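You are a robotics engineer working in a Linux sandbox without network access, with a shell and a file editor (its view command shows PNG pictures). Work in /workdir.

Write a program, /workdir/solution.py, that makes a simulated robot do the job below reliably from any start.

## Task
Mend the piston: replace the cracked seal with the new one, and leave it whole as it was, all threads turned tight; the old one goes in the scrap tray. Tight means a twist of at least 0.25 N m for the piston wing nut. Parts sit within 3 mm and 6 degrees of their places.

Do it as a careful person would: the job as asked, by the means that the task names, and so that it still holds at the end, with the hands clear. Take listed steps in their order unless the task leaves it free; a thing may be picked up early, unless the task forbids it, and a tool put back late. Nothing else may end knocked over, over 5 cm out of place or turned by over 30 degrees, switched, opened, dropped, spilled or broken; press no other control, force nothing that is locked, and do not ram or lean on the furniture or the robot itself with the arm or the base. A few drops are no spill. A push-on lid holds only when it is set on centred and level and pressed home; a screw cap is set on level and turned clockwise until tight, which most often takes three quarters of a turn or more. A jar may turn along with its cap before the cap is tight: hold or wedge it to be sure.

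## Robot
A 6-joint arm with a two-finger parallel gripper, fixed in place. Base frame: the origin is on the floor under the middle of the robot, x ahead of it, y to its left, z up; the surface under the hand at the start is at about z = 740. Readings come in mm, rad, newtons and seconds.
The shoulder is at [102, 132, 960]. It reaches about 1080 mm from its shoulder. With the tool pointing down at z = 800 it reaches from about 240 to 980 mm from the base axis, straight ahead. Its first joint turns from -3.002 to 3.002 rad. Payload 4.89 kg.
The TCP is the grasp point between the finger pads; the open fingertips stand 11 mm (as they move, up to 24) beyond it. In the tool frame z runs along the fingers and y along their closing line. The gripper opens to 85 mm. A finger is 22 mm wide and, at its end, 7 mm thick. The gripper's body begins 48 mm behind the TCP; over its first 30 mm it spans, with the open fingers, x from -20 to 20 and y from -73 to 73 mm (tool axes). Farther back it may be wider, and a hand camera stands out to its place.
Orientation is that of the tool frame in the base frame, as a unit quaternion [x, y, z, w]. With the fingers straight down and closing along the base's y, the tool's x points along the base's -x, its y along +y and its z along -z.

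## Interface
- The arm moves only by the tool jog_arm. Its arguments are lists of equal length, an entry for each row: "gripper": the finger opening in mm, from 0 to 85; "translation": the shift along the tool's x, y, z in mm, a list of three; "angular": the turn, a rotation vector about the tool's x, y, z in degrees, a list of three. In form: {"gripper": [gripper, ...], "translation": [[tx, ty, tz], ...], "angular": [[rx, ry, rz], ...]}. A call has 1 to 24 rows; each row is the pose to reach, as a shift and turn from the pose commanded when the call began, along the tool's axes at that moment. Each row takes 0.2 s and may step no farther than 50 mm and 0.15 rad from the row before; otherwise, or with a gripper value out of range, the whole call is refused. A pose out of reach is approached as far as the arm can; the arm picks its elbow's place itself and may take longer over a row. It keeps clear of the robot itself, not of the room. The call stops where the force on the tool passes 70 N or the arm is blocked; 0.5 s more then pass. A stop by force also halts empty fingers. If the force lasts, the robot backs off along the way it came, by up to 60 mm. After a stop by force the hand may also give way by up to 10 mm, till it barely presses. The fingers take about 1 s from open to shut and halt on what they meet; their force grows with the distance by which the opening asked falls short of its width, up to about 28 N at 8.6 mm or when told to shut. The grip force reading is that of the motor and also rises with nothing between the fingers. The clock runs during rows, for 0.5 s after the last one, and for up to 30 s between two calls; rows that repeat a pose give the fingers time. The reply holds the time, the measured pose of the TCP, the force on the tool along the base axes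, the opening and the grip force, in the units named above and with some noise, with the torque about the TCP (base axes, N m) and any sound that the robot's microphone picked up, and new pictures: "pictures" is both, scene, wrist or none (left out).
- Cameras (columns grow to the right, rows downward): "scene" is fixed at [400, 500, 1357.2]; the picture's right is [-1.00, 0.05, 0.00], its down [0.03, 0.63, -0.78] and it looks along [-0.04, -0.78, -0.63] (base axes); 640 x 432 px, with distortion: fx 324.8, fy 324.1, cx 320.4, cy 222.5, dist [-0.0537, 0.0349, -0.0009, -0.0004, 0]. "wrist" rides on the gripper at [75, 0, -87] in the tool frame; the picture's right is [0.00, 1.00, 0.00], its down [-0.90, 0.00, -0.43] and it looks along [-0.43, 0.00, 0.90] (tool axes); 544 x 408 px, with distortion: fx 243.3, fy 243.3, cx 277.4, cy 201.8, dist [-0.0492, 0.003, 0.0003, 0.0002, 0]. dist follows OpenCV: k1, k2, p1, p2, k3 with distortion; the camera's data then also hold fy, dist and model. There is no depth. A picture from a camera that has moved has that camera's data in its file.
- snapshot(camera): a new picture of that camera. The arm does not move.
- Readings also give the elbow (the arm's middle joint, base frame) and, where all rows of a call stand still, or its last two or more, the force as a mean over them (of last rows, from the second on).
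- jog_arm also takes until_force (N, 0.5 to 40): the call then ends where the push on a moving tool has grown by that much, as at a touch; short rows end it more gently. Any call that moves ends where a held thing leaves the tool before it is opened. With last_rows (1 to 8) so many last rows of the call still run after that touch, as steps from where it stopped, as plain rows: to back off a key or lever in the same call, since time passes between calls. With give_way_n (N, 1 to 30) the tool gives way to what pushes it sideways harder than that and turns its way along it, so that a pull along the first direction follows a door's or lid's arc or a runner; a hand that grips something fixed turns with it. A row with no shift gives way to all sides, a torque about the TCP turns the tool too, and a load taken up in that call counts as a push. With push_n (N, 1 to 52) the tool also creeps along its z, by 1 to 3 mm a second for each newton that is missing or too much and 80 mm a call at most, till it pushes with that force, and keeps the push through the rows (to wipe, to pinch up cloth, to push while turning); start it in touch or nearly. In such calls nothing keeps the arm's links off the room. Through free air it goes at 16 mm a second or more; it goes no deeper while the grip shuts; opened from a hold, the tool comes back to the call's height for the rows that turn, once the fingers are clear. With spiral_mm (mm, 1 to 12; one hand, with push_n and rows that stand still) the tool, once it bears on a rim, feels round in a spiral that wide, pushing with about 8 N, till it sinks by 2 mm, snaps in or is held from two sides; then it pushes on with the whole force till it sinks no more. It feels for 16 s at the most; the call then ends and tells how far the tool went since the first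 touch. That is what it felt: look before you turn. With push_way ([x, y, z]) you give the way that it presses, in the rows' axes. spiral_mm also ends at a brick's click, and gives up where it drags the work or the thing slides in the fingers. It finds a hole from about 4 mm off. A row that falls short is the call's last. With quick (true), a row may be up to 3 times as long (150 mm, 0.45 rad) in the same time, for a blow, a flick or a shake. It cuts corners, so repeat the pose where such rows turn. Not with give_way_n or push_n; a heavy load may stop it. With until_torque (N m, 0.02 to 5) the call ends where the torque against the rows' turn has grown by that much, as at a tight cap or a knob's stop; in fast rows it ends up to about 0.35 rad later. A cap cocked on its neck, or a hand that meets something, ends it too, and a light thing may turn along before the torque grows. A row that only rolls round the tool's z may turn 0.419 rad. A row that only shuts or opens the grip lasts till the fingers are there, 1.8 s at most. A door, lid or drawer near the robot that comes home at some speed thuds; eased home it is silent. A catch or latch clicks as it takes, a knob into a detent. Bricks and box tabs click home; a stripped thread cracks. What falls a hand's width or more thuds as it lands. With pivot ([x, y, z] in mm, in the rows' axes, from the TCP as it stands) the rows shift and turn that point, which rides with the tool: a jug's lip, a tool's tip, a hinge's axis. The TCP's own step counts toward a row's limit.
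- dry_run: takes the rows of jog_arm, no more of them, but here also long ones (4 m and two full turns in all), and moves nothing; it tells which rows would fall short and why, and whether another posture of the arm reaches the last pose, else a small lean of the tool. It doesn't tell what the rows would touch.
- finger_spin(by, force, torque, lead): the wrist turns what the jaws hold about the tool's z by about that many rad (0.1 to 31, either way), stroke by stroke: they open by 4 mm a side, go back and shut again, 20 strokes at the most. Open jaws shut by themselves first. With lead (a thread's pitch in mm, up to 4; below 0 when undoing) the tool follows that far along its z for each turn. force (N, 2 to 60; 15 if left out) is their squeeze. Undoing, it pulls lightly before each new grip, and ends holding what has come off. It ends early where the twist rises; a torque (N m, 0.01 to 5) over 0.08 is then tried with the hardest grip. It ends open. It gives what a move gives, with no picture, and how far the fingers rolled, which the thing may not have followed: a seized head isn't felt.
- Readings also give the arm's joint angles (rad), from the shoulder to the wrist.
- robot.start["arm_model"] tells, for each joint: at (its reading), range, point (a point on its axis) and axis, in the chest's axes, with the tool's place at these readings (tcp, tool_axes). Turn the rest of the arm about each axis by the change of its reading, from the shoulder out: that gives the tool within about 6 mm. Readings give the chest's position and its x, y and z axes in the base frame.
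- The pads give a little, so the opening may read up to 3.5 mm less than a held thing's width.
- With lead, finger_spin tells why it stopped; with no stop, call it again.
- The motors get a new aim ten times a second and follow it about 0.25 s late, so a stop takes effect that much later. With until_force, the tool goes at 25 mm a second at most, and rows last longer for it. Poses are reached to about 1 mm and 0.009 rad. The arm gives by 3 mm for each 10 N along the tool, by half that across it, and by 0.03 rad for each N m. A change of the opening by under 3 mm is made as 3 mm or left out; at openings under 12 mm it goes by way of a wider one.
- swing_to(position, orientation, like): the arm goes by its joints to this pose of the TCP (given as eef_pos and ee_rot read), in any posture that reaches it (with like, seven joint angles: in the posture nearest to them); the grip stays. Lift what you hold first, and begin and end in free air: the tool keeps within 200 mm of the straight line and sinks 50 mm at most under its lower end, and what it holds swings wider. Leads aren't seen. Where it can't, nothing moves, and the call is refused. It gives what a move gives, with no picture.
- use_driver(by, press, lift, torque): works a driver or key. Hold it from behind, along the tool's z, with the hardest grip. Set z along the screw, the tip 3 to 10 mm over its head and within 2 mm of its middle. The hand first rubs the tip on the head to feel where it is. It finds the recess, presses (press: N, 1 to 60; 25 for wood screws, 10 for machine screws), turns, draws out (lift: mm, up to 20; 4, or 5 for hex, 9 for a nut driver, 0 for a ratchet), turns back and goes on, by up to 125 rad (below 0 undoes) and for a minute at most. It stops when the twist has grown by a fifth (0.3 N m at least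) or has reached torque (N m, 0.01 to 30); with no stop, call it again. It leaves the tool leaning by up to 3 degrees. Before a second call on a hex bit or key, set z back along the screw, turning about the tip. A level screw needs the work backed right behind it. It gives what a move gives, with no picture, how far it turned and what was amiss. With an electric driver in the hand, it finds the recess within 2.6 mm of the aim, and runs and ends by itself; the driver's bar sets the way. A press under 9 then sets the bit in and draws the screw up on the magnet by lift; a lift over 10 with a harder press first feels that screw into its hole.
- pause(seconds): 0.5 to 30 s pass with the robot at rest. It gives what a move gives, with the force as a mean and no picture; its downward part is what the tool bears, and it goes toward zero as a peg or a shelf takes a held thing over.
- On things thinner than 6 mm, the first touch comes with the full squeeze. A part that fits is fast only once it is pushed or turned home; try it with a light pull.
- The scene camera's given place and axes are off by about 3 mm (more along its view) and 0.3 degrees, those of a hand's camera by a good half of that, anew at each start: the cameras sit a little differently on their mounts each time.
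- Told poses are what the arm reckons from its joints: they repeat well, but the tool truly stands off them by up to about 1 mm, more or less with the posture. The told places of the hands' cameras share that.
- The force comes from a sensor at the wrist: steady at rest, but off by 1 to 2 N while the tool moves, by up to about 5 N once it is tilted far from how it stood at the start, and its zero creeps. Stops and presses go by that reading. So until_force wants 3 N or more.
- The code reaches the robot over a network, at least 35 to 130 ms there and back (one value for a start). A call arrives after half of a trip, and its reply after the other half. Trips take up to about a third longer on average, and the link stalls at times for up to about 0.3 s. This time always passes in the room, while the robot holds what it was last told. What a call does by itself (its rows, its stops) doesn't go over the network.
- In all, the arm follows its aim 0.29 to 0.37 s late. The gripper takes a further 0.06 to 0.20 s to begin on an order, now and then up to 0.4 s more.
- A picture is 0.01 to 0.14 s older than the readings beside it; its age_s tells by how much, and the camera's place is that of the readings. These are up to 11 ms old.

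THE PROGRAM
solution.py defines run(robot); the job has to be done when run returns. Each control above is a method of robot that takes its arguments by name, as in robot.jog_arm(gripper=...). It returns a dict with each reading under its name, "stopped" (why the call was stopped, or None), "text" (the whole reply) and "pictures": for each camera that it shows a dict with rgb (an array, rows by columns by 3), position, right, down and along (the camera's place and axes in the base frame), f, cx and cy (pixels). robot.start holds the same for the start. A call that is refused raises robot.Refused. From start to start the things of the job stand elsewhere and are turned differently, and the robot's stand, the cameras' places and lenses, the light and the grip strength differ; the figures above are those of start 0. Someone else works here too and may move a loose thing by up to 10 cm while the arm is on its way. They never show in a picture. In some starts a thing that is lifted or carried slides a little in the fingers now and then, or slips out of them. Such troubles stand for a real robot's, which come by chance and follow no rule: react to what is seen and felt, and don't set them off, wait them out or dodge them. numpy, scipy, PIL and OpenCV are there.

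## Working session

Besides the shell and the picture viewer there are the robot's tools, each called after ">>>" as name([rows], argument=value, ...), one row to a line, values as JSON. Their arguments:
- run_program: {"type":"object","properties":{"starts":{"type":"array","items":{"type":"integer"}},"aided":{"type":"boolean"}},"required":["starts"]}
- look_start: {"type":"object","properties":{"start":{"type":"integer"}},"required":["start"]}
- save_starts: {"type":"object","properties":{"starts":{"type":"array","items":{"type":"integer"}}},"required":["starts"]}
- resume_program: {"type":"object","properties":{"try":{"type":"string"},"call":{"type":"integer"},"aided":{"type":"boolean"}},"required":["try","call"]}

Start 0 reads:
time_s: 0.0
eef_pos: [560.2, -17.7, 1081.5]
ee_rot: [0.0, 1.0, 0.0, -0.001]
contact_force: [0.2, 0.0, 0.1]
wrist_torque: [0.01, 0.03, -0.01]
width: 85.3
grasp_force: 0.1
joint angles: [-0.307, -0.01, 0.0, 1.738, 1.726, 1.571, -0.307]
elbow: [58.1, 8.0, 1385.0]
chest position: [0.1, -0.0, 960.0]
chest axes: [[1.0, 0.0, 0.0], [0.0, 1.0, 0.0], [0.0, 0.0, 1.0]]
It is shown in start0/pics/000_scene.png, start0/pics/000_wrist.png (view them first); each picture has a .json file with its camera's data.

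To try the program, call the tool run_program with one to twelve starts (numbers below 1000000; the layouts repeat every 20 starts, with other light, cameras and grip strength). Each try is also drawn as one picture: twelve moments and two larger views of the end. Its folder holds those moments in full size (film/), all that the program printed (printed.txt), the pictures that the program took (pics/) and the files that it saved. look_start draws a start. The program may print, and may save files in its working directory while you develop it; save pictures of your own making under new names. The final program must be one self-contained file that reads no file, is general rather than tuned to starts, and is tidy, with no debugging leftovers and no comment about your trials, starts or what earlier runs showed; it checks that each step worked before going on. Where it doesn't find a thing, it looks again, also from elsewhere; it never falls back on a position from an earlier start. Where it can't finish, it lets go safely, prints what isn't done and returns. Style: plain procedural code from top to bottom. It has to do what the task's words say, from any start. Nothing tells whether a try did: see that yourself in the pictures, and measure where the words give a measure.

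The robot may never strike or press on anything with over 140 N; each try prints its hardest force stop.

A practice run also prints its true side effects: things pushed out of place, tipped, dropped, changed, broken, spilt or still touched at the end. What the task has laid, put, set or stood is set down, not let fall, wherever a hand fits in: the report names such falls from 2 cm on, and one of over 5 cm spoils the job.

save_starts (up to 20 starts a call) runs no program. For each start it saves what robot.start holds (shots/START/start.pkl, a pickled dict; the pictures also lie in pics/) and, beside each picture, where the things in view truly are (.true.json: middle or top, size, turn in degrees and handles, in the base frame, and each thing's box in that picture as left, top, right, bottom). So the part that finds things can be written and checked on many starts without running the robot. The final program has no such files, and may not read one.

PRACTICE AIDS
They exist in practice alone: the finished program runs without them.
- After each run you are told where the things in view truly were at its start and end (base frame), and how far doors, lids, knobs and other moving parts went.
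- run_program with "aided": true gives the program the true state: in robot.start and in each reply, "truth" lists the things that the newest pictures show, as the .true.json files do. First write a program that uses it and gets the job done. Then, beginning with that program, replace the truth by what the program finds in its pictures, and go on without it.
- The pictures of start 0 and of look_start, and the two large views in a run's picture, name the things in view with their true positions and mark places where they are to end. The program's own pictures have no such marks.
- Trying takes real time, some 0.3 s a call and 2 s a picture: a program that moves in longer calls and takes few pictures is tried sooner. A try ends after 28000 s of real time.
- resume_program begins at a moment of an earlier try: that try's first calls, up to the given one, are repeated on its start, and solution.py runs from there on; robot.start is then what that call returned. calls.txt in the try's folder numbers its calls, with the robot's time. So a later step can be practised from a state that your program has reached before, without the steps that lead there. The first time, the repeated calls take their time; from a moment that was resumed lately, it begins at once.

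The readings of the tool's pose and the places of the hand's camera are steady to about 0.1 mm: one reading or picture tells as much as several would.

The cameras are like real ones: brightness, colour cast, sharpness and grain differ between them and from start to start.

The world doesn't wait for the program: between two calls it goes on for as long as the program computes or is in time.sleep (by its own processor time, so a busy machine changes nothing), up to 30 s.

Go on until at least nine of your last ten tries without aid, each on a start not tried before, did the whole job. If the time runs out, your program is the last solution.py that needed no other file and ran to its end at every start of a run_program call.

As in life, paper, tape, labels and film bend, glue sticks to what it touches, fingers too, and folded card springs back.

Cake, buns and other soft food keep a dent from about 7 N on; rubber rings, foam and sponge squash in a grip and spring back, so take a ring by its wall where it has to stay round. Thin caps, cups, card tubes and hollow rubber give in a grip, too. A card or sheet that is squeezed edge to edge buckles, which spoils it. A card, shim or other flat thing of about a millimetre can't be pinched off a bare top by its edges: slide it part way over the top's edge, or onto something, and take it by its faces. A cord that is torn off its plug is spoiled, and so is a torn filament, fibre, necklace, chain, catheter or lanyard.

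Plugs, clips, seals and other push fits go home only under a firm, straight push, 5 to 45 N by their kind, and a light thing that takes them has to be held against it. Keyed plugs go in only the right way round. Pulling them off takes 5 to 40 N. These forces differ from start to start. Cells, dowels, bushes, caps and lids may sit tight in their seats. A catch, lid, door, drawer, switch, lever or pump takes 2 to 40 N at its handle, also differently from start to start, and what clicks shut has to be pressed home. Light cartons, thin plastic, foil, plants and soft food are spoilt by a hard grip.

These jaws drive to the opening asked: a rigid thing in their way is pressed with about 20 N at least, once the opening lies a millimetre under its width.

```bash
cd /workdir; ls -laR . | head -50; cat start0/pics/*.json
```

```text
.:
total 16
drwxr-xr-x  4 agent agent 4096 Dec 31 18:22 .
drwxr-xr-x 22 root  root  4096 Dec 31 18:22 ..
drwxr-xr-x  2 agent agent 4096 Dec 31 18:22 pics
drwxr-xr-x  3 agent agent 4096 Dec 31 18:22 start0

./pics:
total 8
drwxr-xr-x 2 agent agent 4096 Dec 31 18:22 .
drwxr-xr-x 4 agent agent 4096 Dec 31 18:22 ..

./start0:
total 12
drwxr-xr-x 3 agent agent 4096 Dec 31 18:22 .
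drwxr-xr-x 4 agent agent 4096 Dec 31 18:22 ..
drwxr-xr-x 2 agent agent 4096 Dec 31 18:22 pics

./start0/pics:
total 676
drwxr-xr-x 2 agent agent   4096 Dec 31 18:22 .
drwxr-xr-x 3 agent agent   4096 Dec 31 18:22 ..
-rw-r--r-- 1 agent agent    274 Jan  1  1970 000_scene.json
-rw-r--r-- 1 agent agent 389694 Jan  1  1970 000_scene.png
-rw-r--r-- 1 agent agent    269 Jan  1  1970 000_wrist.json
-rw-r--r-- 1 agent agent 279832 Jan  1  1970 000_wrist.png
{"position": [400.0, 500.0, 1357.2], "right": [-0.9986, 0.0525, 0.0], "down": [0.0331, 0.6298, -0.776], "along": [-0.0407, -0.775, -0.6307], "f": 324.8, "cx": 320.4, "cy": 222.5, "fy": 324.1, "dist": [-0.0537, 0.0349, -0.0009, -0.0004, 0], "model": "radial", "age_s": 0.037}{"position": [485.0, -17.3, 1168.7], "right": [-0.0012, 1.0, 0.001], "down": [0.9027, 0.0007, 0.4304], "along": [0.4304, 0.0014, -0.9027], "f": 243.3, "cx": 277.4, "cy": 201.8, "fy": 243.3, "dist": [-0.0492, 0.003, 0.0003, 0.0002, 0], "model": "radial", "age_s": 0.032}
```

View /workdir/start0/pics/000_scene.png

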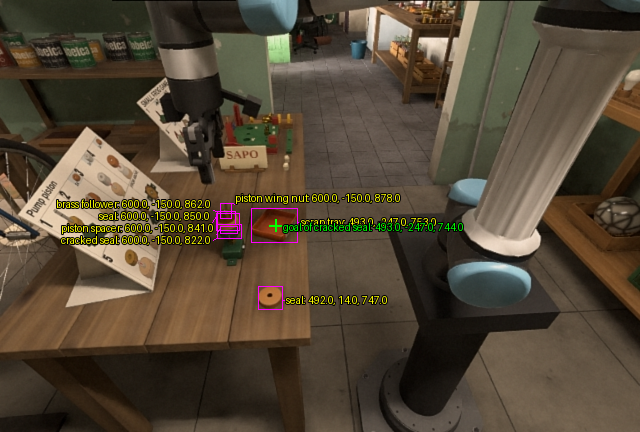

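View /workdir/start0/pics/000_wrist.png

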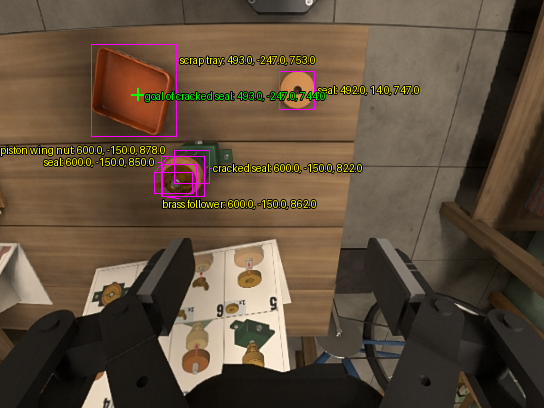

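>>> save_starts(starts=[0,1,2,3,4,5,6,7,8,9,10,11,12,13,14,15,16,17,18,19])

```text
shots/0: start.pkl, pics/000_scene.true.json, pics/000_wrist.true.json
shots/1: start.pkl, pics/000_scene.true.json, pics/000_wrist.true.json
shots/2: start.pkl, pics/000_scene.true.json, pics/000_wrist.true.json
shots/3: start.pkl, pics/000_scene.true.json, pics/000_wrist.true.json
shots/4: start.pkl, pics/000_scene.true.json, pics/000_wrist.true.json
shots/5: start.pkl, pics/000_scene.true.json, pics/000_wrist.true.json
shots/6: start.pkl, pics/000_scene.true.json, pics/000_wrist.true.json
shots/7: start.pkl, pics/000_scene.true.json, pics/000_wrist.true.json
shots/8: start.pkl, pics/000_scene.true.json, pics/000_wrist.true.json
shots/9: start.pkl, pics/000_scene.true.json, pics/000_wrist.true.json
shots/10: start.pkl, pics/000_scene.true.json, pics/000_wrist.true.json
shots/11: start.pkl, pics/000_scene.true.json, pics/000_wrist.true.json
shots/12: start.pkl, pics/000_scene.true.json, pics/000_wrist.true.json
shots/13: start.pkl, pics/000_scene.true.json, pics/000_wrist.true.json
shots/14: start.pkl, pics/000_scene.true.json, pics/000_wrist.true.json
shots/15: start.pkl, pics/000_scene.true.json, pics/000_wrist.true.json
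shots/16: start.pkl, pics/000_scene.true.json, pics/000_wrist.true.json
shots/17: start.pkl, pics/000_scene.true.json, pics/000_wrist.true.json
shots/18: start.pkl, pics/000_scene.true.json, pics/000_wrist.true.json
shots/19: start.pkl, pics/000_scene.true.json, pics/000_wrist.true.json
```

```bash
cd /workdir; ls -R . | head -60; nproc; free -g; python3 -c "import cv2,scipy,numpy;print(cv2.__version__,scipy.__version__,numpy.__version__)"
```

```text
.:
pics
shots
start0

./pics:

./shots:
0
1
10
11
12
13
14
15
16
17
18
19
2
3
4
5
6
7
8
9

./shots/0:
pics
start.pkl

./shots/0/pics:
000_scene.json
000_scene.png
000_scene.true.json
000_wrist.json
000_wrist.png
000_wrist.true.json

./shots/1:
pics
start.pkl

./shots/1/pics:
000_scene.json
000_scene.png
000_scene.true.json
000_wrist.json
000_wrist.png
000_wrist.true.json

./shots/10:
pics
start.pkl

./shots/10/pics:
000_scene.json
000_scene.png
2
               total        used        free      shared  buff/cache   available
Mem:               3           0           3           0           0           3
Swap:              0           0           0
4.12.0 1.16.1 2.3.5
```

```bash
cd /workdir; cat shots/0/pics/000_wrist.true.json; echo; cat shots/0/pics/000_scene.true.json; echo; python3 -c "
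import pickle
s=pickle.load(open('shots/0/start.pkl','rb'))
for k,v in s.items():
    if k=='pictures':
        for c,p in v.items(): print(c,{a:(b.shape if hasattr(b,'shape') else b) for a,b in p.items()})
    else: print(k,repr(v))
"
python3 - <<'E'
import json,pickle
for i in range(20):
    s=pickle.load(open(f'/workdir/shots/{i}/start.pkl','rb'))
    print(i,s['eef_pos'],s['ee_rot'],s['pictures']['scene']['position'], s['pictures']['wrist']['f'])
    t=json.load(open(f'/workdir/shots/{i}/pics/000_wrist.true.json'))
    print('   ',t)
    break
E
```

```text
{"time_s": 0.0, "things": [{"name": "seal", "centre": [492.0, 14.0, 747.0], "size": [56.0, 55.0, 14.0], "yaw": 137.0, "tilt": 0, "foot_top_z": [740.0, 754.0], "box": [279, 71, 314, 109]}, {"name": "piston spacer", "centre": [600.0, -150.0, 841.0], "size": [46.0, 43.0, 24.0], "yaw": -90.0, "tilt": 0, "foot_top_z": [829.0, 853.0]}, {"name": "seal", "centre": [600.0, -150.0, 850.0], "size": [56.0, 55.0, 14.0], "yaw": -90.0, "tilt": 0, "foot_top_z": [843.0, 857.0], "box": [161, 156, 204, 196]}, {"name": "brass follower", "centre": [600.0, -150.0, 862.0], "size": [42.0, 40.0, 10.0], "yaw": -90.0, "tilt": 0, "foot_top_z": [857.0, 867.0], "box": [162, 164, 196, 196]}, {"name": "piston wing nut", "centre": [600.0, -150.0, 878.0], "size": [48.0, 24.0, 23.0], "yaw": -90.0, "tilt": 0, "foot_top_z": [867.0, 890.0], "box": [154, 172, 192, 193]}, {"name": "cracked seal", "centre": [600.0, -150.0, 822.0], "size": [56.0, 55.0, 14.0], "yaw": -90.0, "tilt": 0, "foot_top_z": [815.0, 829.0], "box": [174, 150, 209, 183]}, {"name": "scrap", "top": [493.0, -247.0, 744.0], "size": [104.0, 94.0], "yaw": -113.0}, {"name": "scrap tray", "centre": [493.0, -247.0, 753.0], "size": [110.0, 100.0, 26.0], "yaw": -113.0, "tilt": 0, "foot_top_z":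 [740.0, 766.0], "box": [91, 44, 176, 136]}]}
{"time_s": 0.0, "things": [{"name": "seal", "centre": [492.0, 14.0, 747.0], "size": [56.0, 55.0, 14.0], "yaw": 137.0, "tilt": 0, "foot_top_z": [740.0, 754.0], "box": [258, 286, 282, 309]}, {"name": "piston spacer", "centre": [600.0, -150.0, 841.0], "size": [46.0, 43.0, 24.0], "yaw": -90.0, "tilt": 0, "foot_top_z": [829.0, 853.0], "box": [220, 226, 237, 233]}, {"name": "seal", "centre": [600.0, -150.0, 850.0], "size": [56.0, 55.0, 14.0], "yaw": -90.0, "tilt": 0, "foot_top_z": [843.0, 857.0], "box": [216, 213, 239, 230]}, {"name": "brass follower", "centre": [600.0, -150.0, 862.0], "size": [42.0, 40.0, 10.0], "yaw": -90.0, "tilt": 0, "foot_top_z": [857.0, 867.0], "box": [217, 211, 235, 224]}, {"name": "piston wing nut", "centre": [600.0, -150.0, 878.0], "size": [48.0, 24.0, 23.0], "yaw": -90.0, "tilt": 0, "foot_top_z": [867.0, 890.0], "box": [220, 203, 231, 218]}, {"name": "cracked seal", "centre": [600.0, -150.0, 822.0], "size": [56.0, 55.0, 14.0], "yaw": -90.0, "tilt": 0, "foot_top_z": [815.0, 829.0], "box": [217, 224, 241, 238]}, {"name": "scrap", "top": [493.0, -247.0, 744.0], "size": [104.0, 94.0], "yaw": -113.0}, {"name": "scrap tray", "centre": [493.0, -247.0, 753.0], "size": [110.0, 100.0, 26.0], "yaw": -113.0, "tilt": 0, "foot_top_z": [740.0, 766.0], "box": [251, 208, 297, 242]}]}
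stopped None
text 'time_s: 0.0\neef_pos: [560.2, -17.7, 1081.5]\nee_rot: [0.0, 1.0, 0.0, -0.001]\ncontact_force: [0.2, 0.0, 0.1]\nwrist_torque: [0.01, 0.03, -0.01]\nwidth: 85.3\ngrasp_force: 0.1\njoint angles: [-0.307, -0.01, 0.0, 1.738, 1.726, 1.571, -0.307]\nelbow: [58.1, 8.0, 1385.0]\nchest position: [0.1, -0.0, 960.0]\nchest axes: [[1.0, 0.0, 0.0], [0.0, 1.0, 0.0], [0.0, 0.0, 1.0]]'
time_s 0.0
eef_pos [560.2, -17.7, 1081.5]
ee_rot [0.0, 1.0, 0.0, -0.001]
contact_force [0.2, 0.0, 0.1]
wrist_torque [0.01, 0.03, -0.01]
width 85.3
grasp_force 0.1
joint angles [-0.307, -0.01, 0.0, 1.738, 1.726, 1.571, -0.307]
elbow [58.1, 8.0, 1385.0]
chest position [0.1, -0.0, 960.0]
chest axes [[1.0, 0.0, 0.0], [0.0, 1.0, 0.0], [0.0, 0.0, 1.0]]
scene {'position': (3,), 'right': (3,), 'down': (3,), 'along': (3,), 'f': 324.8, 'cx': 320.4, 'cy': 222.5, 'fy': 324.1, 'dist': (5,), 'model': 'radial', 'age_s': 0.037, 'rgb': (432, 640, 3)}
wrist {'position': (3,), 'right': (3,), 'down': (3,), 'along': (3,), 'f': 243.3, 'cx': 277.4, 'cy': 201.8, 'fy': 243.3, 'dist': (5,), 'model': 'radial', 'age_s': 0.032, 'rgb': (408, 544, 3)}
arm_model {'at': [-0.30631, -0.011, 0.0, 1.7387, 1.72648, 1.5708, -0.30665], 'range': [[-2.96706, 2.96706], [-1.65806, 1.95477], [0.0, 0.0], [0.03491, 2.86234], [-1.15192, 4.76475], [-2.96706, 2.96706], [-3.05433, 3.05433]], 'point': [[60.0, 0.0, 0.0], [101.6, 131.6, 0.0], [101.6, 131.6, 0.0], [57.7, 8.1, 425.0], [426.8, -108.7, 363.7], [465.1, 12.4, 363.7], [560.4, -17.8, 263.6]], 'axis': [[0.0, 0.0, 1.0], [0.3016, 0.9534, 0.0], [0.0, 0.0, 0.0], [0.3016, 0.9534, 0.0], [-0.3016, -0.9534, 0.0], [-0.9534, 0.3016, 0.0012], [-0.0011, 0.0003, -1.0]], 'slides': [False, False, False, False, False, False, False], 'tcp': [560.2, -17.7, 121.6], 'tool_axes': [[-1.0, -0.0002, 0.0011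], [-0.0002, 1.0, 0.0003], [-0.0011, 0.0003, -1.0]]}
0 [560.2, -17.7, 1081.5] [0.0, 1.0, 0.0, -0.001] [ 400.   500.  1357.2] 243.3
    {'time_s': 0.0, 'things': [{'name': 'seal', 'centre': [492.0, 14.0, 747.0], 'size': [56.0, 55.0, 14.0], 'yaw': 137.0, 'tilt': 0, 'foot_top_z': [740.0, 754.0], 'box': [279, 71, 314, 109]}, {'name': 'piston spacer', 'centre': [600.0, -150.0, 841.0], 'size': [46.0, 43.0, 24.0], 'yaw': -90.0, 'tilt': 0, 'foot_top_z': [829.0, 853.0]}, {'name': 'seal', 'centre': [600.0, -150.0, 850.0], 'size': [56.0, 55.0, 14.0], 'yaw': -90.0, 'tilt': 0, 'foot_top_z': [843.0, 857.0], 'box': [161, 156, 204, 196]}, {'name': 'brass follower', 'centre': [600.0, -150.0, 862.0], 'size': [42.0, 40.0, 10.0], 'yaw': -90.0, 'tilt': 0, 'foot_top_z': [857.0, 867.0], 'box': [162, 164, 196, 196]}, {'name': 'piston wing nut', 'centre': [600.0, -150.0, 878.0], 'size': [48.0, 24.0, 23.0], 'yaw': -90.0, 'tilt': 0, 'foot_top_z': [867.0, 890.0], 'box': [154, 172, 192, 193]}, {'name': 'cracked seal', 'centre': [600.0, -150.0, 822.0], 'size': [56.0, 55.0, 14.0], 'yaw': -90.0, 'tilt': 0, 'foot_top_z': [815.0, 829.0], 'box': [174, 150, 209, 183]}, {'name': 'scrap', 'top': [493.0, -247.0, 744.0], 'size': [104.0, 94.0], 'yaw': -113.0}, {'name': 'scrap tray', 'centre': [493.0, -247.0, 753.0], 'size': [110.0, 100.0, 26.0], 'yaw': -113.0, 'tilt': 0, 'foot_top_z': [740.0, 766.0], 'box': [91, 44, 176, 136]}]}
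```

```bash
cd /workdir; python3 - <<'E'
import json,pickle,cv2,numpy as np
W=[];S=[]
for i in range(20):
    s=pickle.load(open(f'/workdir/shots/{i}/start.pkl','rb'))
    print(i,s['eef_pos'],s['ee_rot'],s['pictures']['scene']['position'], s['pictures']['wrist']['f'], s['chest position'], s['joint angles'])
    t=json.load(open(f'/workdir/shots/{i}/pics/000_scene.true.json'))
    for th in t['things']:
        if th['name']!='scrap':print('     ',th['name'],th['centre'],th['size'],th['yaw'],th['foot_top_z'])
    W.append(s['pictures']['wrist']['rgb'][...,::-1]);S.append(s['pictures']['scene']['rgb'][...,::-1])
for k in range(0,20,10):
    pass
def sheet(L,n):
    rows=[np.hstack(L[i:i+n]) for i in range(0,len(L),n)]
    return np.vstack(rows)
cv2.imwrite('w0.png',sheet(W[:12],3));cv2.imwrite('w1.png',sheet(W[11:],3))
cv2.imwrite('s0.png',sheet(S[:12],3));cv2.imwrite('s1.png',sheet(S[11:],3))
E
```

```text
0 [560.2, -17.7, 1081.5] [0.0, 1.0, 0.0, -0.001] [ 400.   500.  1357.2] 243.3 [0.1, -0.0, 960.0] [-0.307, -0.01, 0.0, 1.738, 1.726, 1.571, -0.307]
      seal [492.0, 14.0, 747.0] [56.0, 55.0, 14.0] 137.0 [740.0, 754.0]
      piston spacer [600.0, -150.0, 841.0] [46.0, 43.0, 24.0] -90.0 [829.0, 853.0]
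      seal [600.0, -150.0, 850.0] [56.0, 55.0, 14.0] -90.0 [843.0, 857.0]
      brass follower [600.0, -150.0, 862.0] [42.0, 40.0, 10.0] -90.0 [857.0, 867.0]
      piston wing nut [600.0, -150.0, 878.0] [48.0, 24.0, 23.0] -90.0 [867.0, 890.0]
      cracked seal [600.0, -150.0, 822.0] [56.0, 55.0, 14.0] -90.0 [815.0, 829.0]
      scrap tray [493.0, -247.0, 753.0] [110.0, 100.0, 26.0] -113.0 [740.0, 766.0]
1 [575.4, -108.3, 1146.2] [0.0, 1.0, 0.0, 0.0] [ 400.   500.  1516.6] 243.3 [0.0, 0.1, 960.1] [-0.464, 0.04, 0.0, 1.522, 1.562, 1.571, -0.464]
      seal [567.0, -44.0, 747.0] [56.0, 55.0, 14.0] -150.0 [740.0, 754.0]
      piston spacer [650.0, -150.0, 841.0] [46.0, 43.0, 24.0] -90.0 [829.0, 853.0]
      seal [650.0, -150.0, 850.0] [56.0, 55.0, 14.0] -90.0 [843.0, 857.0]
      brass follower [650.0, -150.0, 862.0] [42.0, 40.0, 10.0] -90.0 [857.0, 867.0]
      piston wing nut [650.0, -150.0, 878.0] [48.0, 24.0, 23.0] -90.0 [867.0, 890.0]
      cracked seal [650.0, -150.0, 822.0] [56.0, 55.0, 14.0] -90.0 [815.0, 829.0]
      scrap tray [715.0, -238.0, 753.0] [110.0, 100.0, 26.0] -118.0 [740.0, 766.0]
2 [568.3, 2.7, 1127.8] [0.0, 1.0, 0.0, -0.001] [ 400.  -500.  1356.6] 243.3 [0.1, 0.0, 960.0] [-0.262, -0.002, 0.0, 1.611, 1.607, 1.571, -0.26]
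      seal [713.0, 49.0, 747.0] [56.0, 55.0, 14.0] -22.0 [740.0, 754.0]
      piston spacer [800.0, -150.0, 841.0] [46.0, 43.0, 24.0] -90.0 [829.0, 853.0]
      seal [800.0, -150.0, 850.0] [56.0, 55.0, 14.0] -90.0 [843.0, 857.0]
      brass follower [800.0, -150.0, 862.0] [42.0, 40.0, 10.0] -90.0 [857.0, 867.0]
      piston wing nut [800.0, -150.0, 878.0] [48.0, 24.0, 23.0] -90.0 [867.0, 890.0]
      cracked seal [800.0, -150.0, 822.0] [56.0, 55.0, 14.0] -90.0 [815.0, 829.0]
3 [337.1, -518.9, 1077.5] [0.001, 1.0, -0.001, 0.0] [ 400.  -650.  1516.6] 243.3 [0.2, 0.0, 960.0] [-1.311, 0.201, 0.0, 1.517, 1.717, 1.571, -1.309]
      seal [524.0, -94.0, 747.0] [56.0, 55.0, 14.0] -144.0 [740.0, 754.0]
      piston spacer [600.0, -200.0, 841.0] [46.0, 43.0, 24.0] -90.0 [829.0, 853.0]
      seal [600.0, -200.0, 850.0] [56.0, 55.0, 14.0] -90.0 [843.0, 857.0]
      brass follower [600.0, -200.0, 862.0] [42.0, 40.0, 10.0] -90.0 [857.0, 867.0]
      piston wing nut [600.0, -200.0, 878.0] [48.0, 24.0, 23.0] -90.0 [867.0, 890.0]
      cracked seal [600.0, -200.0, 822.0] [56.0, 55.0, 14.0] -90.0 [815.0, 829.0]
      post knob [470.0, -645.0, 753.0] [23.0, 23.0, 26.0] -90.0 [740.0, 766.0]
      post knob [470.0, -705.0, 753.0] [23.0, 23.0, 26.0] -90.0 [740.0, 766.0]
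      lettered back board [625.0, -642.0, 794.0] [174.0, 8.0, 89.0] 0.0 [750.0, 839.0]
4 [560.8, 12.8, 1167.8] [0.001, 1.0, 0.001, 0.001] [ 400.   500.  1517.2] 243.3 [0.0, -0.1, 960.0] [-0.246, -0.021, 0.0, 1.529, 1.51, 1.569, -0.244]
      seal [664.0, -264.0, 747.0] [56.0, 55.0, 14.0] 67.0 [740.0, 754.0]
      piston spacer [700.0, -150.0, 841.0] [46.0, 43.0, 24.0] -90.0 [829.0, 853.0]
      seal [700.0, -150.0, 850.0] [56.0, 55.0, 14.0] -90.0 [843.0, 857.0]
      brass follower [700.0, -150.0, 862.0] [42.0, 40.0, 10.0] -90.0 [857.0, 867.0]
      piston wing nut [700.0, -150.0, 878.0] [48.0, 24.0, 23.0] -90.0 [867.0, 890.0]
      cracked seal [700.0, -150.0, 822.0] [56.0, 55.0, 14.0] -90.0 [815.0, 829.0]
      scrap tray [693.0, 29.0, 753.0] [110.0, 100.0, 26.0] 116.0 [740.0, 766.0]
5 [516.9, -207.7, 1091.8] [-0.001, 1.0, -0.001, 0.001] [  50.   650.  1517.2] 243.3 [0.1, -0.1, 960.1] [-0.696, -0.012, 0.0, 1.714, 1.703, 1.571, -0.698]
      seal [640.0, -178.0, 747.0] [56.0, 55.0, 14.0] 34.0 [740.0, 754.0]
      piston spacer [700.0, -150.0, 841.0] [46.0, 43.0, 24.0] -90.0 [829.0, 853.0]
      seal [700.0, -150.0, 850.0] [56.0, 55.0, 14.0] -90.0 [843.0, 857.0]
      brass follower [700.0, -150.0, 862.0] [42.0, 40.0, 10.0] -90.0 [857.0, 867.0]
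      piston wing nut [700.0, -150.0, 878.0] [48.0, 24.0, 23.0] -90.0 [867.0, 890.0]
      cracked seal [700.0, -150.0, 822.0] [56.0, 55.0, 14.0] -90.0 [815.0, 829.0]
      scrap tray [782.0, -199.0, 753.0] [110.0, 100.0, 26.0] -93.0 [740.0, 766.0]
6 [437.3, -310.0, 1074.4] [-0.001, 1.0, 0.0, -0.001] [ 400.  -650.  1356.6] 243.3 [-0.0, -0.0, 960.0] [-0.965, -0.038, 0.0, 1.784, 1.745, 1.573, -0.967]
      seal [570.0, 4.0, 747.0] [56.0, 55.0, 14.0] -75.0 [740.0, 754.0]
      piston spacer [650.0, -100.0, 841.0] [46.0, 43.0, 24.0] -90.0 [829.0, 853.0]
      seal [650.0, -100.0, 850.0] [56.0, 55.0, 14.0] -90.0 [843.0, 857.0]
      brass follower [650.0, -100.0, 862.0] [42.0, 40.0, 10.0] -90.0 [857.0, 867.0]
      piston wing nut [650.0, -100.0, 878.0] [48.0, 24.0, 23.0] -90.0 [867.0, 890.0]
      cracked seal [650.0, -100.0, 822.0] [56.0, 55.0, 14.0] -90.0 [815.0, 829.0]
      post knob [520.0, -545.0, 753.0] [23.0, 23.0, 26.0] -90.0 [740.0, 766.0]
      lettered back board [675.0, -542.0, 794.0] [174.0, 8.0, 89.0] 0.0 [750.0, 839.0]
      post knob [520.0, -605.0, 753.0] [23.0, 23.0, 26.0] -90.0 [740.0, 766.0]
7 [622.8, -14.9, 1081.7] [0.001, 1.0, 0.0, 0.001] [ 400.  -500.  1356.7] 243.3 [-0.2, 0.0, 960.1] [-0.267, 0.14, 0.0, 1.578, 1.719, 1.571, -0.265]
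      seal [554.0, 57.0, 747.0] [56.0, 55.0, 14.0] 23.0 [740.0, 754.0]
      piston spacer [600.0, -50.0, 841.0] [46.0, 43.0, 24.0] -90.0 [829.0, 853.0]
      seal [600.0, -50.0, 850.0] [56.0, 55.0, 14.0] -90.0 [843.0, 857.0]
      brass follower [600.0, -50.0, 862.0] [42.0, 40.0, 10.0] -90.0 [857.0, 867.0]
      piston wing nut [600.0, -50.0, 878.0] [48.0, 24.0, 23.0] -90.0 [867.0, 890.0]
      cracked seal [600.0, -50.0, 822.0] [56.0, 55.0, 14.0] -90.0 [815.0, 829.0]
      pump piston leaflet [912.0, -81.0, 873.0] [420.0, 193.0, 265.0] -93.0 [740.0, 1005.0]
      scrap tray [694.0, -229.0, 753.0] [110.0, 100.0, 26.0] -57.0 [740.0, 766.0]
8 [505.3, 269.2, 1129.0] [0.0, 1.0, 0.0, 0.0] [  50.  -500.  1356.7] 243.3 [0.1, 0.0, 959.9] [0.283, 0.026, 0.0, 1.581, 1.607, 1.571, 0.283]
      seal [738.0, 101.0, 747.0] [56.0, 55.0, 14.0] -144.0 [740.0, 754.0]
      piston spacer [800.0, -100.0, 841.0] [46.0, 43.0, 24.0] -90.0 [829.0, 853.0]
      seal [800.0, -100.0, 850.0] [56.0, 55.0, 14.0] -90.0 [843.0, 857.0]
      brass follower [800.0, -100.0, 862.0] [42.0, 40.0, 10.0] -90.0 [857.0, 867.0]
      piston wing nut [800.0, -100.0, 878.0] [48.0, 24.0, 23.0] -90.0 [867.0, 890.0]
      cracked seal [800.0, -100.0, 822.0] [56.0, 55.0, 14.0] -90.0 [815.0, 829.0]
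9 [523.0, 364.6, 1076.7] [0.001, 1.0, 0.0, 0.0] [  50.  -500.  1517.1] 243.3 [-0.0, -0.1, 959.8] [0.438, 0.204, 0.0, 1.513, 1.719, 1.571, 0.438]
      seal [738.0, 45.0, 747.0] [56.0, 55.0, 14.0] -168.0 [740.0, 754.0]
      piston spacer [700.0, -150.0, 841.0] [46.0, 43.0, 24.0] -90.0 [829.0, 853.0]
      seal [700.0, -150.0, 850.0] [56.0, 55.0, 14.0] -90.0 [843.0, 857.0]
      brass follower [700.0, -150.0, 862.0] [42.0, 40.0, 10.0] -90.0 [857.0, 867.0]
      piston wing nut [700.0, -150.0, 878.0] [48.0, 24.0, 23.0] -90.0 [867.0, 890.0]
      cracked seal [700.0, -150.0, 822.0] [56.0, 55.0, 14.0] -90.0 [815.0, 829.0]
10 [585.5, -91.9, 1114.3] [0.0, 1.0, 0.0, 0.001] [ 220.  -650.  1516.7] 243.3 [-0.1, -0.2, 960.1] [-0.428, 0.059, 0.0, 1.583, 1.644, 1.571, -0.428]
      seal [565.0, -41.0, 747.0] [56.0, 55.0, 14.0] 113.0 [740.0, 754.0]
      piston spacer [650.0, -100.0, 841.0] [46.0, 43.0, 24.0] -90.0 [829.0, 853.0]
      seal [650.0, -100.0, 850.0] [56.0, 55.0, 14.0] -90.0 [843.0, 857.0]
      brass follower [650.0, -100.0, 862.0] [42.0, 40.0, 10.0] -90.0 [857.0, 867.0]
      piston wing nut [650.0, -100.0, 878.0] [48.0, 24.0, 23.0] -90.0 [867.0, 890.0]
      cracked seal [650.0, -100.0, 822.0] [56.0, 55.0, 14.0] -90.0 [815.0, 829.0]
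      scrap tray [737.0, -166.0, 753.0] [110.0, 100.0, 26.0] -78.0 [740.0, 766.0]
11 [537.7, -292.2, 1135.7] [0.0, 1.0, 0.0, 0.0] [ 400.  -650.  1516.6] 243.3 [-0.0, 0.1, 960.1] [-0.791, 0.122, 0.0, 1.459, 1.581, 1.571, -0.791]
      seal [561.0, -641.0, 747.0] [56.0, 55.0, 14.0] -98.0 [740.0, 754.0]
      piston spacer [495.0, -636.0, 841.0] [46.0, 43.0, 24.0] -135.0 [829.0, 853.0]
      seal [495.0, -636.0, 850.0] [56.0, 55.0, 14.0] -135.0 [843.0, 857.0]
      brass follower [495.0, -636.0, 862.0] [42.0, 40.0, 10.0] -135.0 [857.0, 867.0]
      piston wing nut [495.0, -636.0, 878.0] [48.0, 24.0, 23.0] -135.0 [867.0, 890.0]
      cracked seal [495.0, -636.0, 822.0] [56.0, 55.0, 14.0] -135.0 [815.0, 829.0]
12 [502.9, -248.3, 1172.3] [0.0, 1.0, 0.0, 0.0] [  50.  -500.  1516.6] 243.3 [-0.1, 0.1, 960.1] [-0.778, -0.003, 0.0, 1.497, 1.496, 1.571, -0.778]
      seal [689.0, -89.0, 747.0] [56.0, 55.0, 14.0] -126.0 [740.0, 754.0]
      piston spacer [750.0, -250.0, 841.0] [46.0, 43.0, 24.0] -90.0 [829.0, 853.0]
      seal [750.0, -250.0, 850.0] [56.0, 55.0, 14.0] -90.0 [843.0, 857.0]
      brass follower [750.0, -250.0, 862.0] [42.0, 40.0, 10.0] -90.0 [857.0, 867.0]
      piston wing nut [750.0, -250.0, 878.0] [48.0, 24.0, 23.0] -90.0 [867.0, 890.0]
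      cracked seal [750.0, -250.0, 822.0] [56.0, 55.0, 14.0] -90.0 [815.0, 829.0]
13 [412.4, -389.7, 1099.9] [0.0, 1.0, 0.0, 0.0] [ 400.   500.  1516.7] 243.3 [0.1, 0.0, 960.1] [-1.094, 0.042, 0.0, 1.637, 1.681, 1.571, -1.094]
      seal [661.0, -102.0, 747.0] [56.0, 55.0, 14.0] -119.0 [740.0, 754.0]
      piston spacer [700.0, -200.0, 841.0] [46.0, 43.0, 24.0] -90.0 [829.0, 853.0]
      seal [700.0, -200.0, 850.0] [56.0, 55.0, 14.0] -90.0 [843.0, 857.0]
      brass follower [700.0, -200.0, 862.0] [42.0, 40.0, 10.0] -90.0 [857.0, 867.0]
      piston wing nut [700.0, -200.0, 878.0] [48.0, 24.0, 23.0] -90.0 [867.0, 890.0]
      cracked seal [700.0, -200.0, 822.0] [56.0, 55.0, 14.0] -90.0 [815.0, 829.0]
14 [543.1, 138.4, 1071.2] [-0.001, 1.0, 0.0, 0.0] [  50.  -500.  1517.2] 243.3 [-0.0, 0.0, 960.0] [0.01, -0.003, 0.0, 1.758, 1.756, 1.571, 0.009]
      seal [647.0, -229.0, 747.0] [56.0, 55.0, 14.0] 159.0 [740.0, 754.0]
      piston spacer [700.0, -250.0, 841.0] [46.0, 43.0, 24.0] -90.0 [829.0, 853.0]
      seal [700.0, -250.0, 850.0] [56.0, 55.0, 14.0] -90.0 [843.0, 857.0]
      brass follower [700.0, -250.0, 862.0] [42.0, 40.0, 10.0] -90.0 [857.0, 867.0]
      piston wing nut [700.0, -250.0, 878.0] [48.0, 24.0, 23.0] -90.0 [867.0, 890.0]
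      cracked seal [700.0, -250.0, 822.0] [56.0, 55.0, 14.0] -90.0 [815.0, 829.0]
15 [295.8, -489.2, 1081.6] [0.0, 1.0, 0.0, 0.0] [ 400.  -500.  1516.6] 243.3 [-0.0, -0.1, 960.1] [-1.372, 0.091, 0.0, 1.632, 1.723, 1.571, -1.37]
      seal [502.0, -31.0, 747.0] [56.0, 55.0, 14.0] 53.0 [740.0, 754.0]
      seal [600.0, -200.0, 850.0] [56.0, 55.0, 14.0] -90.0 [843.0, 857.0]
      brass follower [600.0, -200.0, 862.0] [42.0, 40.0, 10.0] -90.0 [857.0, 867.0]
      piston wing nut [600.0, -200.0, 878.0] [48.0, 24.0, 23.0] -90.0 [867.0, 890.0]
      cracked seal [600.0, -200.0, 822.0] [56.0, 55.0, 14.0] -90.0 [815.0, 829.0]
      post knob [470.0, -645.0, 753.0] [23.0, 23.0, 26.0] -90.0 [740.0, 766.0]
      post knob [470.0, -705.0, 753.0] [23.0, 23.0, 26.0] -90.0 [740.0, 766.0]
16 [392.4, -351.7, 1072.4] [0.0, 1.0, 0.0, 0.0] [ 220.  -650.  1516.7] 243.3 [0.1, -0.0, 960.0] [-1.094, -0.049, 0.0, 1.799, 1.751, 1.571, -1.094]
      seal [735.0, -86.0, 747.0] [56.0, 55.0, 14.0] 72.0 [740.0, 754.0]
      piston spacer [750.0, -200.0, 841.0] [46.0, 43.0, 24.0] -90.0 [829.0, 853.0]
      seal [750.0, -200.0, 850.0] [56.0, 55.0, 14.0] -90.0 [843.0, 857.0]
      brass follower [750.0, -200.0, 862.0] [42.0, 40.0, 10.0] -90.0 [857.0, 867.0]
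      piston wing nut [750.0, -200.0, 878.0] [48.0, 24.0, 23.0] -90.0 [867.0, 890.0]
      cracked seal [750.0, -200.0, 822.0] [56.0, 55.0, 14.0] -90.0 [815.0, 829.0]
17 [541.3, -146.0, 1088.0] [0.001, 1.0, 0.0, 0.001] [ 220.  -500.  1516.6] 243.3 [-0.0, -0.0, 959.9] [-0.565, -0.009, 0.0, 1.721, 1.714, 1.569, -0.564]
      seal [782.0, -61.0, 747.0] [56.0, 55.0, 14.0] -27.0 [740.0, 754.0]
      piston spacer [800.0, -200.0, 841.0] [46.0, 43.0, 24.0] -90.0 [829.0, 853.0]
      seal [800.0, -200.0, 850.0] [56.0, 55.0, 14.0] -90.0 [843.0, 857.0]
      brass follower [800.0, -200.0, 862.0] [42.0, 40.0, 10.0] -90.0 [857.0, 867.0]
      piston wing nut [800.0, -200.0, 878.0] [48.0, 24.0, 23.0] -90.0 [867.0, 890.0]
      cracked seal [800.0, -200.0, 822.0] [56.0, 55.0, 14.0] -90.0 [815.0, 829.0]
18 [516.3, -217.8, 1155.5] [0.0, 1.0, 0.0, 0.0] [ 400.   650.  1517.1] 243.3 [0.0, -0.1, 960.0] [-0.714, -0.01, 0.0, 1.548, 1.538, 1.571, -0.714]
      seal [624.0, 12.0, 747.0] [56.0, 55.0, 14.0] 48.0 [740.0, 754.0]
      piston spacer [700.0, -100.0, 841.0] [46.0, 43.0, 24.0] -90.0 [829.0, 853.0]
      seal [700.0, -100.0, 850.0] [56.0, 55.0, 14.0] -90.0 [843.0, 857.0]
      brass follower [700.0, -100.0, 862.0] [42.0, 40.0, 10.0] -90.0 [857.0, 867.0]
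      piston wing nut [700.0, -100.0, 878.0] [48.0, 24.0, 23.0] -90.0 [867.0, 890.0]
      cracked seal [700.0, -100.0, 822.0] [56.0, 55.0, 14.0] -90.0 [815.0, 829.0]
      scrap tray [700.0, -225.0, 753.0] [110.0, 100.0, 26.0] 37.0 [740.0, 766.0]
19 [535.4, -297.7, 1101.9] [0.001, 1.0, 0.0, 0.0] [ 400.   650.  1356.7] 243.3 [-0.1, 0.1, 960.2] [-0.799, 0.127, 0.0, 1.538, 1.667, 1.571, -0.799]
      seal [697.0, -46.0, 747.0] [56.0, 55.0, 14.0] 116.0 [740.0, 754.0]
      piston spacer [750.0, -250.0, 841.0] [46.0, 43.0, 24.0] -90.0 [829.0, 853.0]
      seal [750.0, -250.0, 850.0] [56.0, 55.0, 14.0] -90.0 [843.0, 857.0]
      brass follower [750.0, -250.0, 862.0] [42.0, 40.0, 10.0] -90.0 [857.0, 867.0]
      piston wing nut [750.0, -250.0, 878.0] [48.0, 24.0, 23.0] -90.0 [867.0, 890.0]
      cracked seal [750.0, -250.0, 822.0] [56.0, 55.0, 14.0] -90.0 [815.0, 829.0]
```

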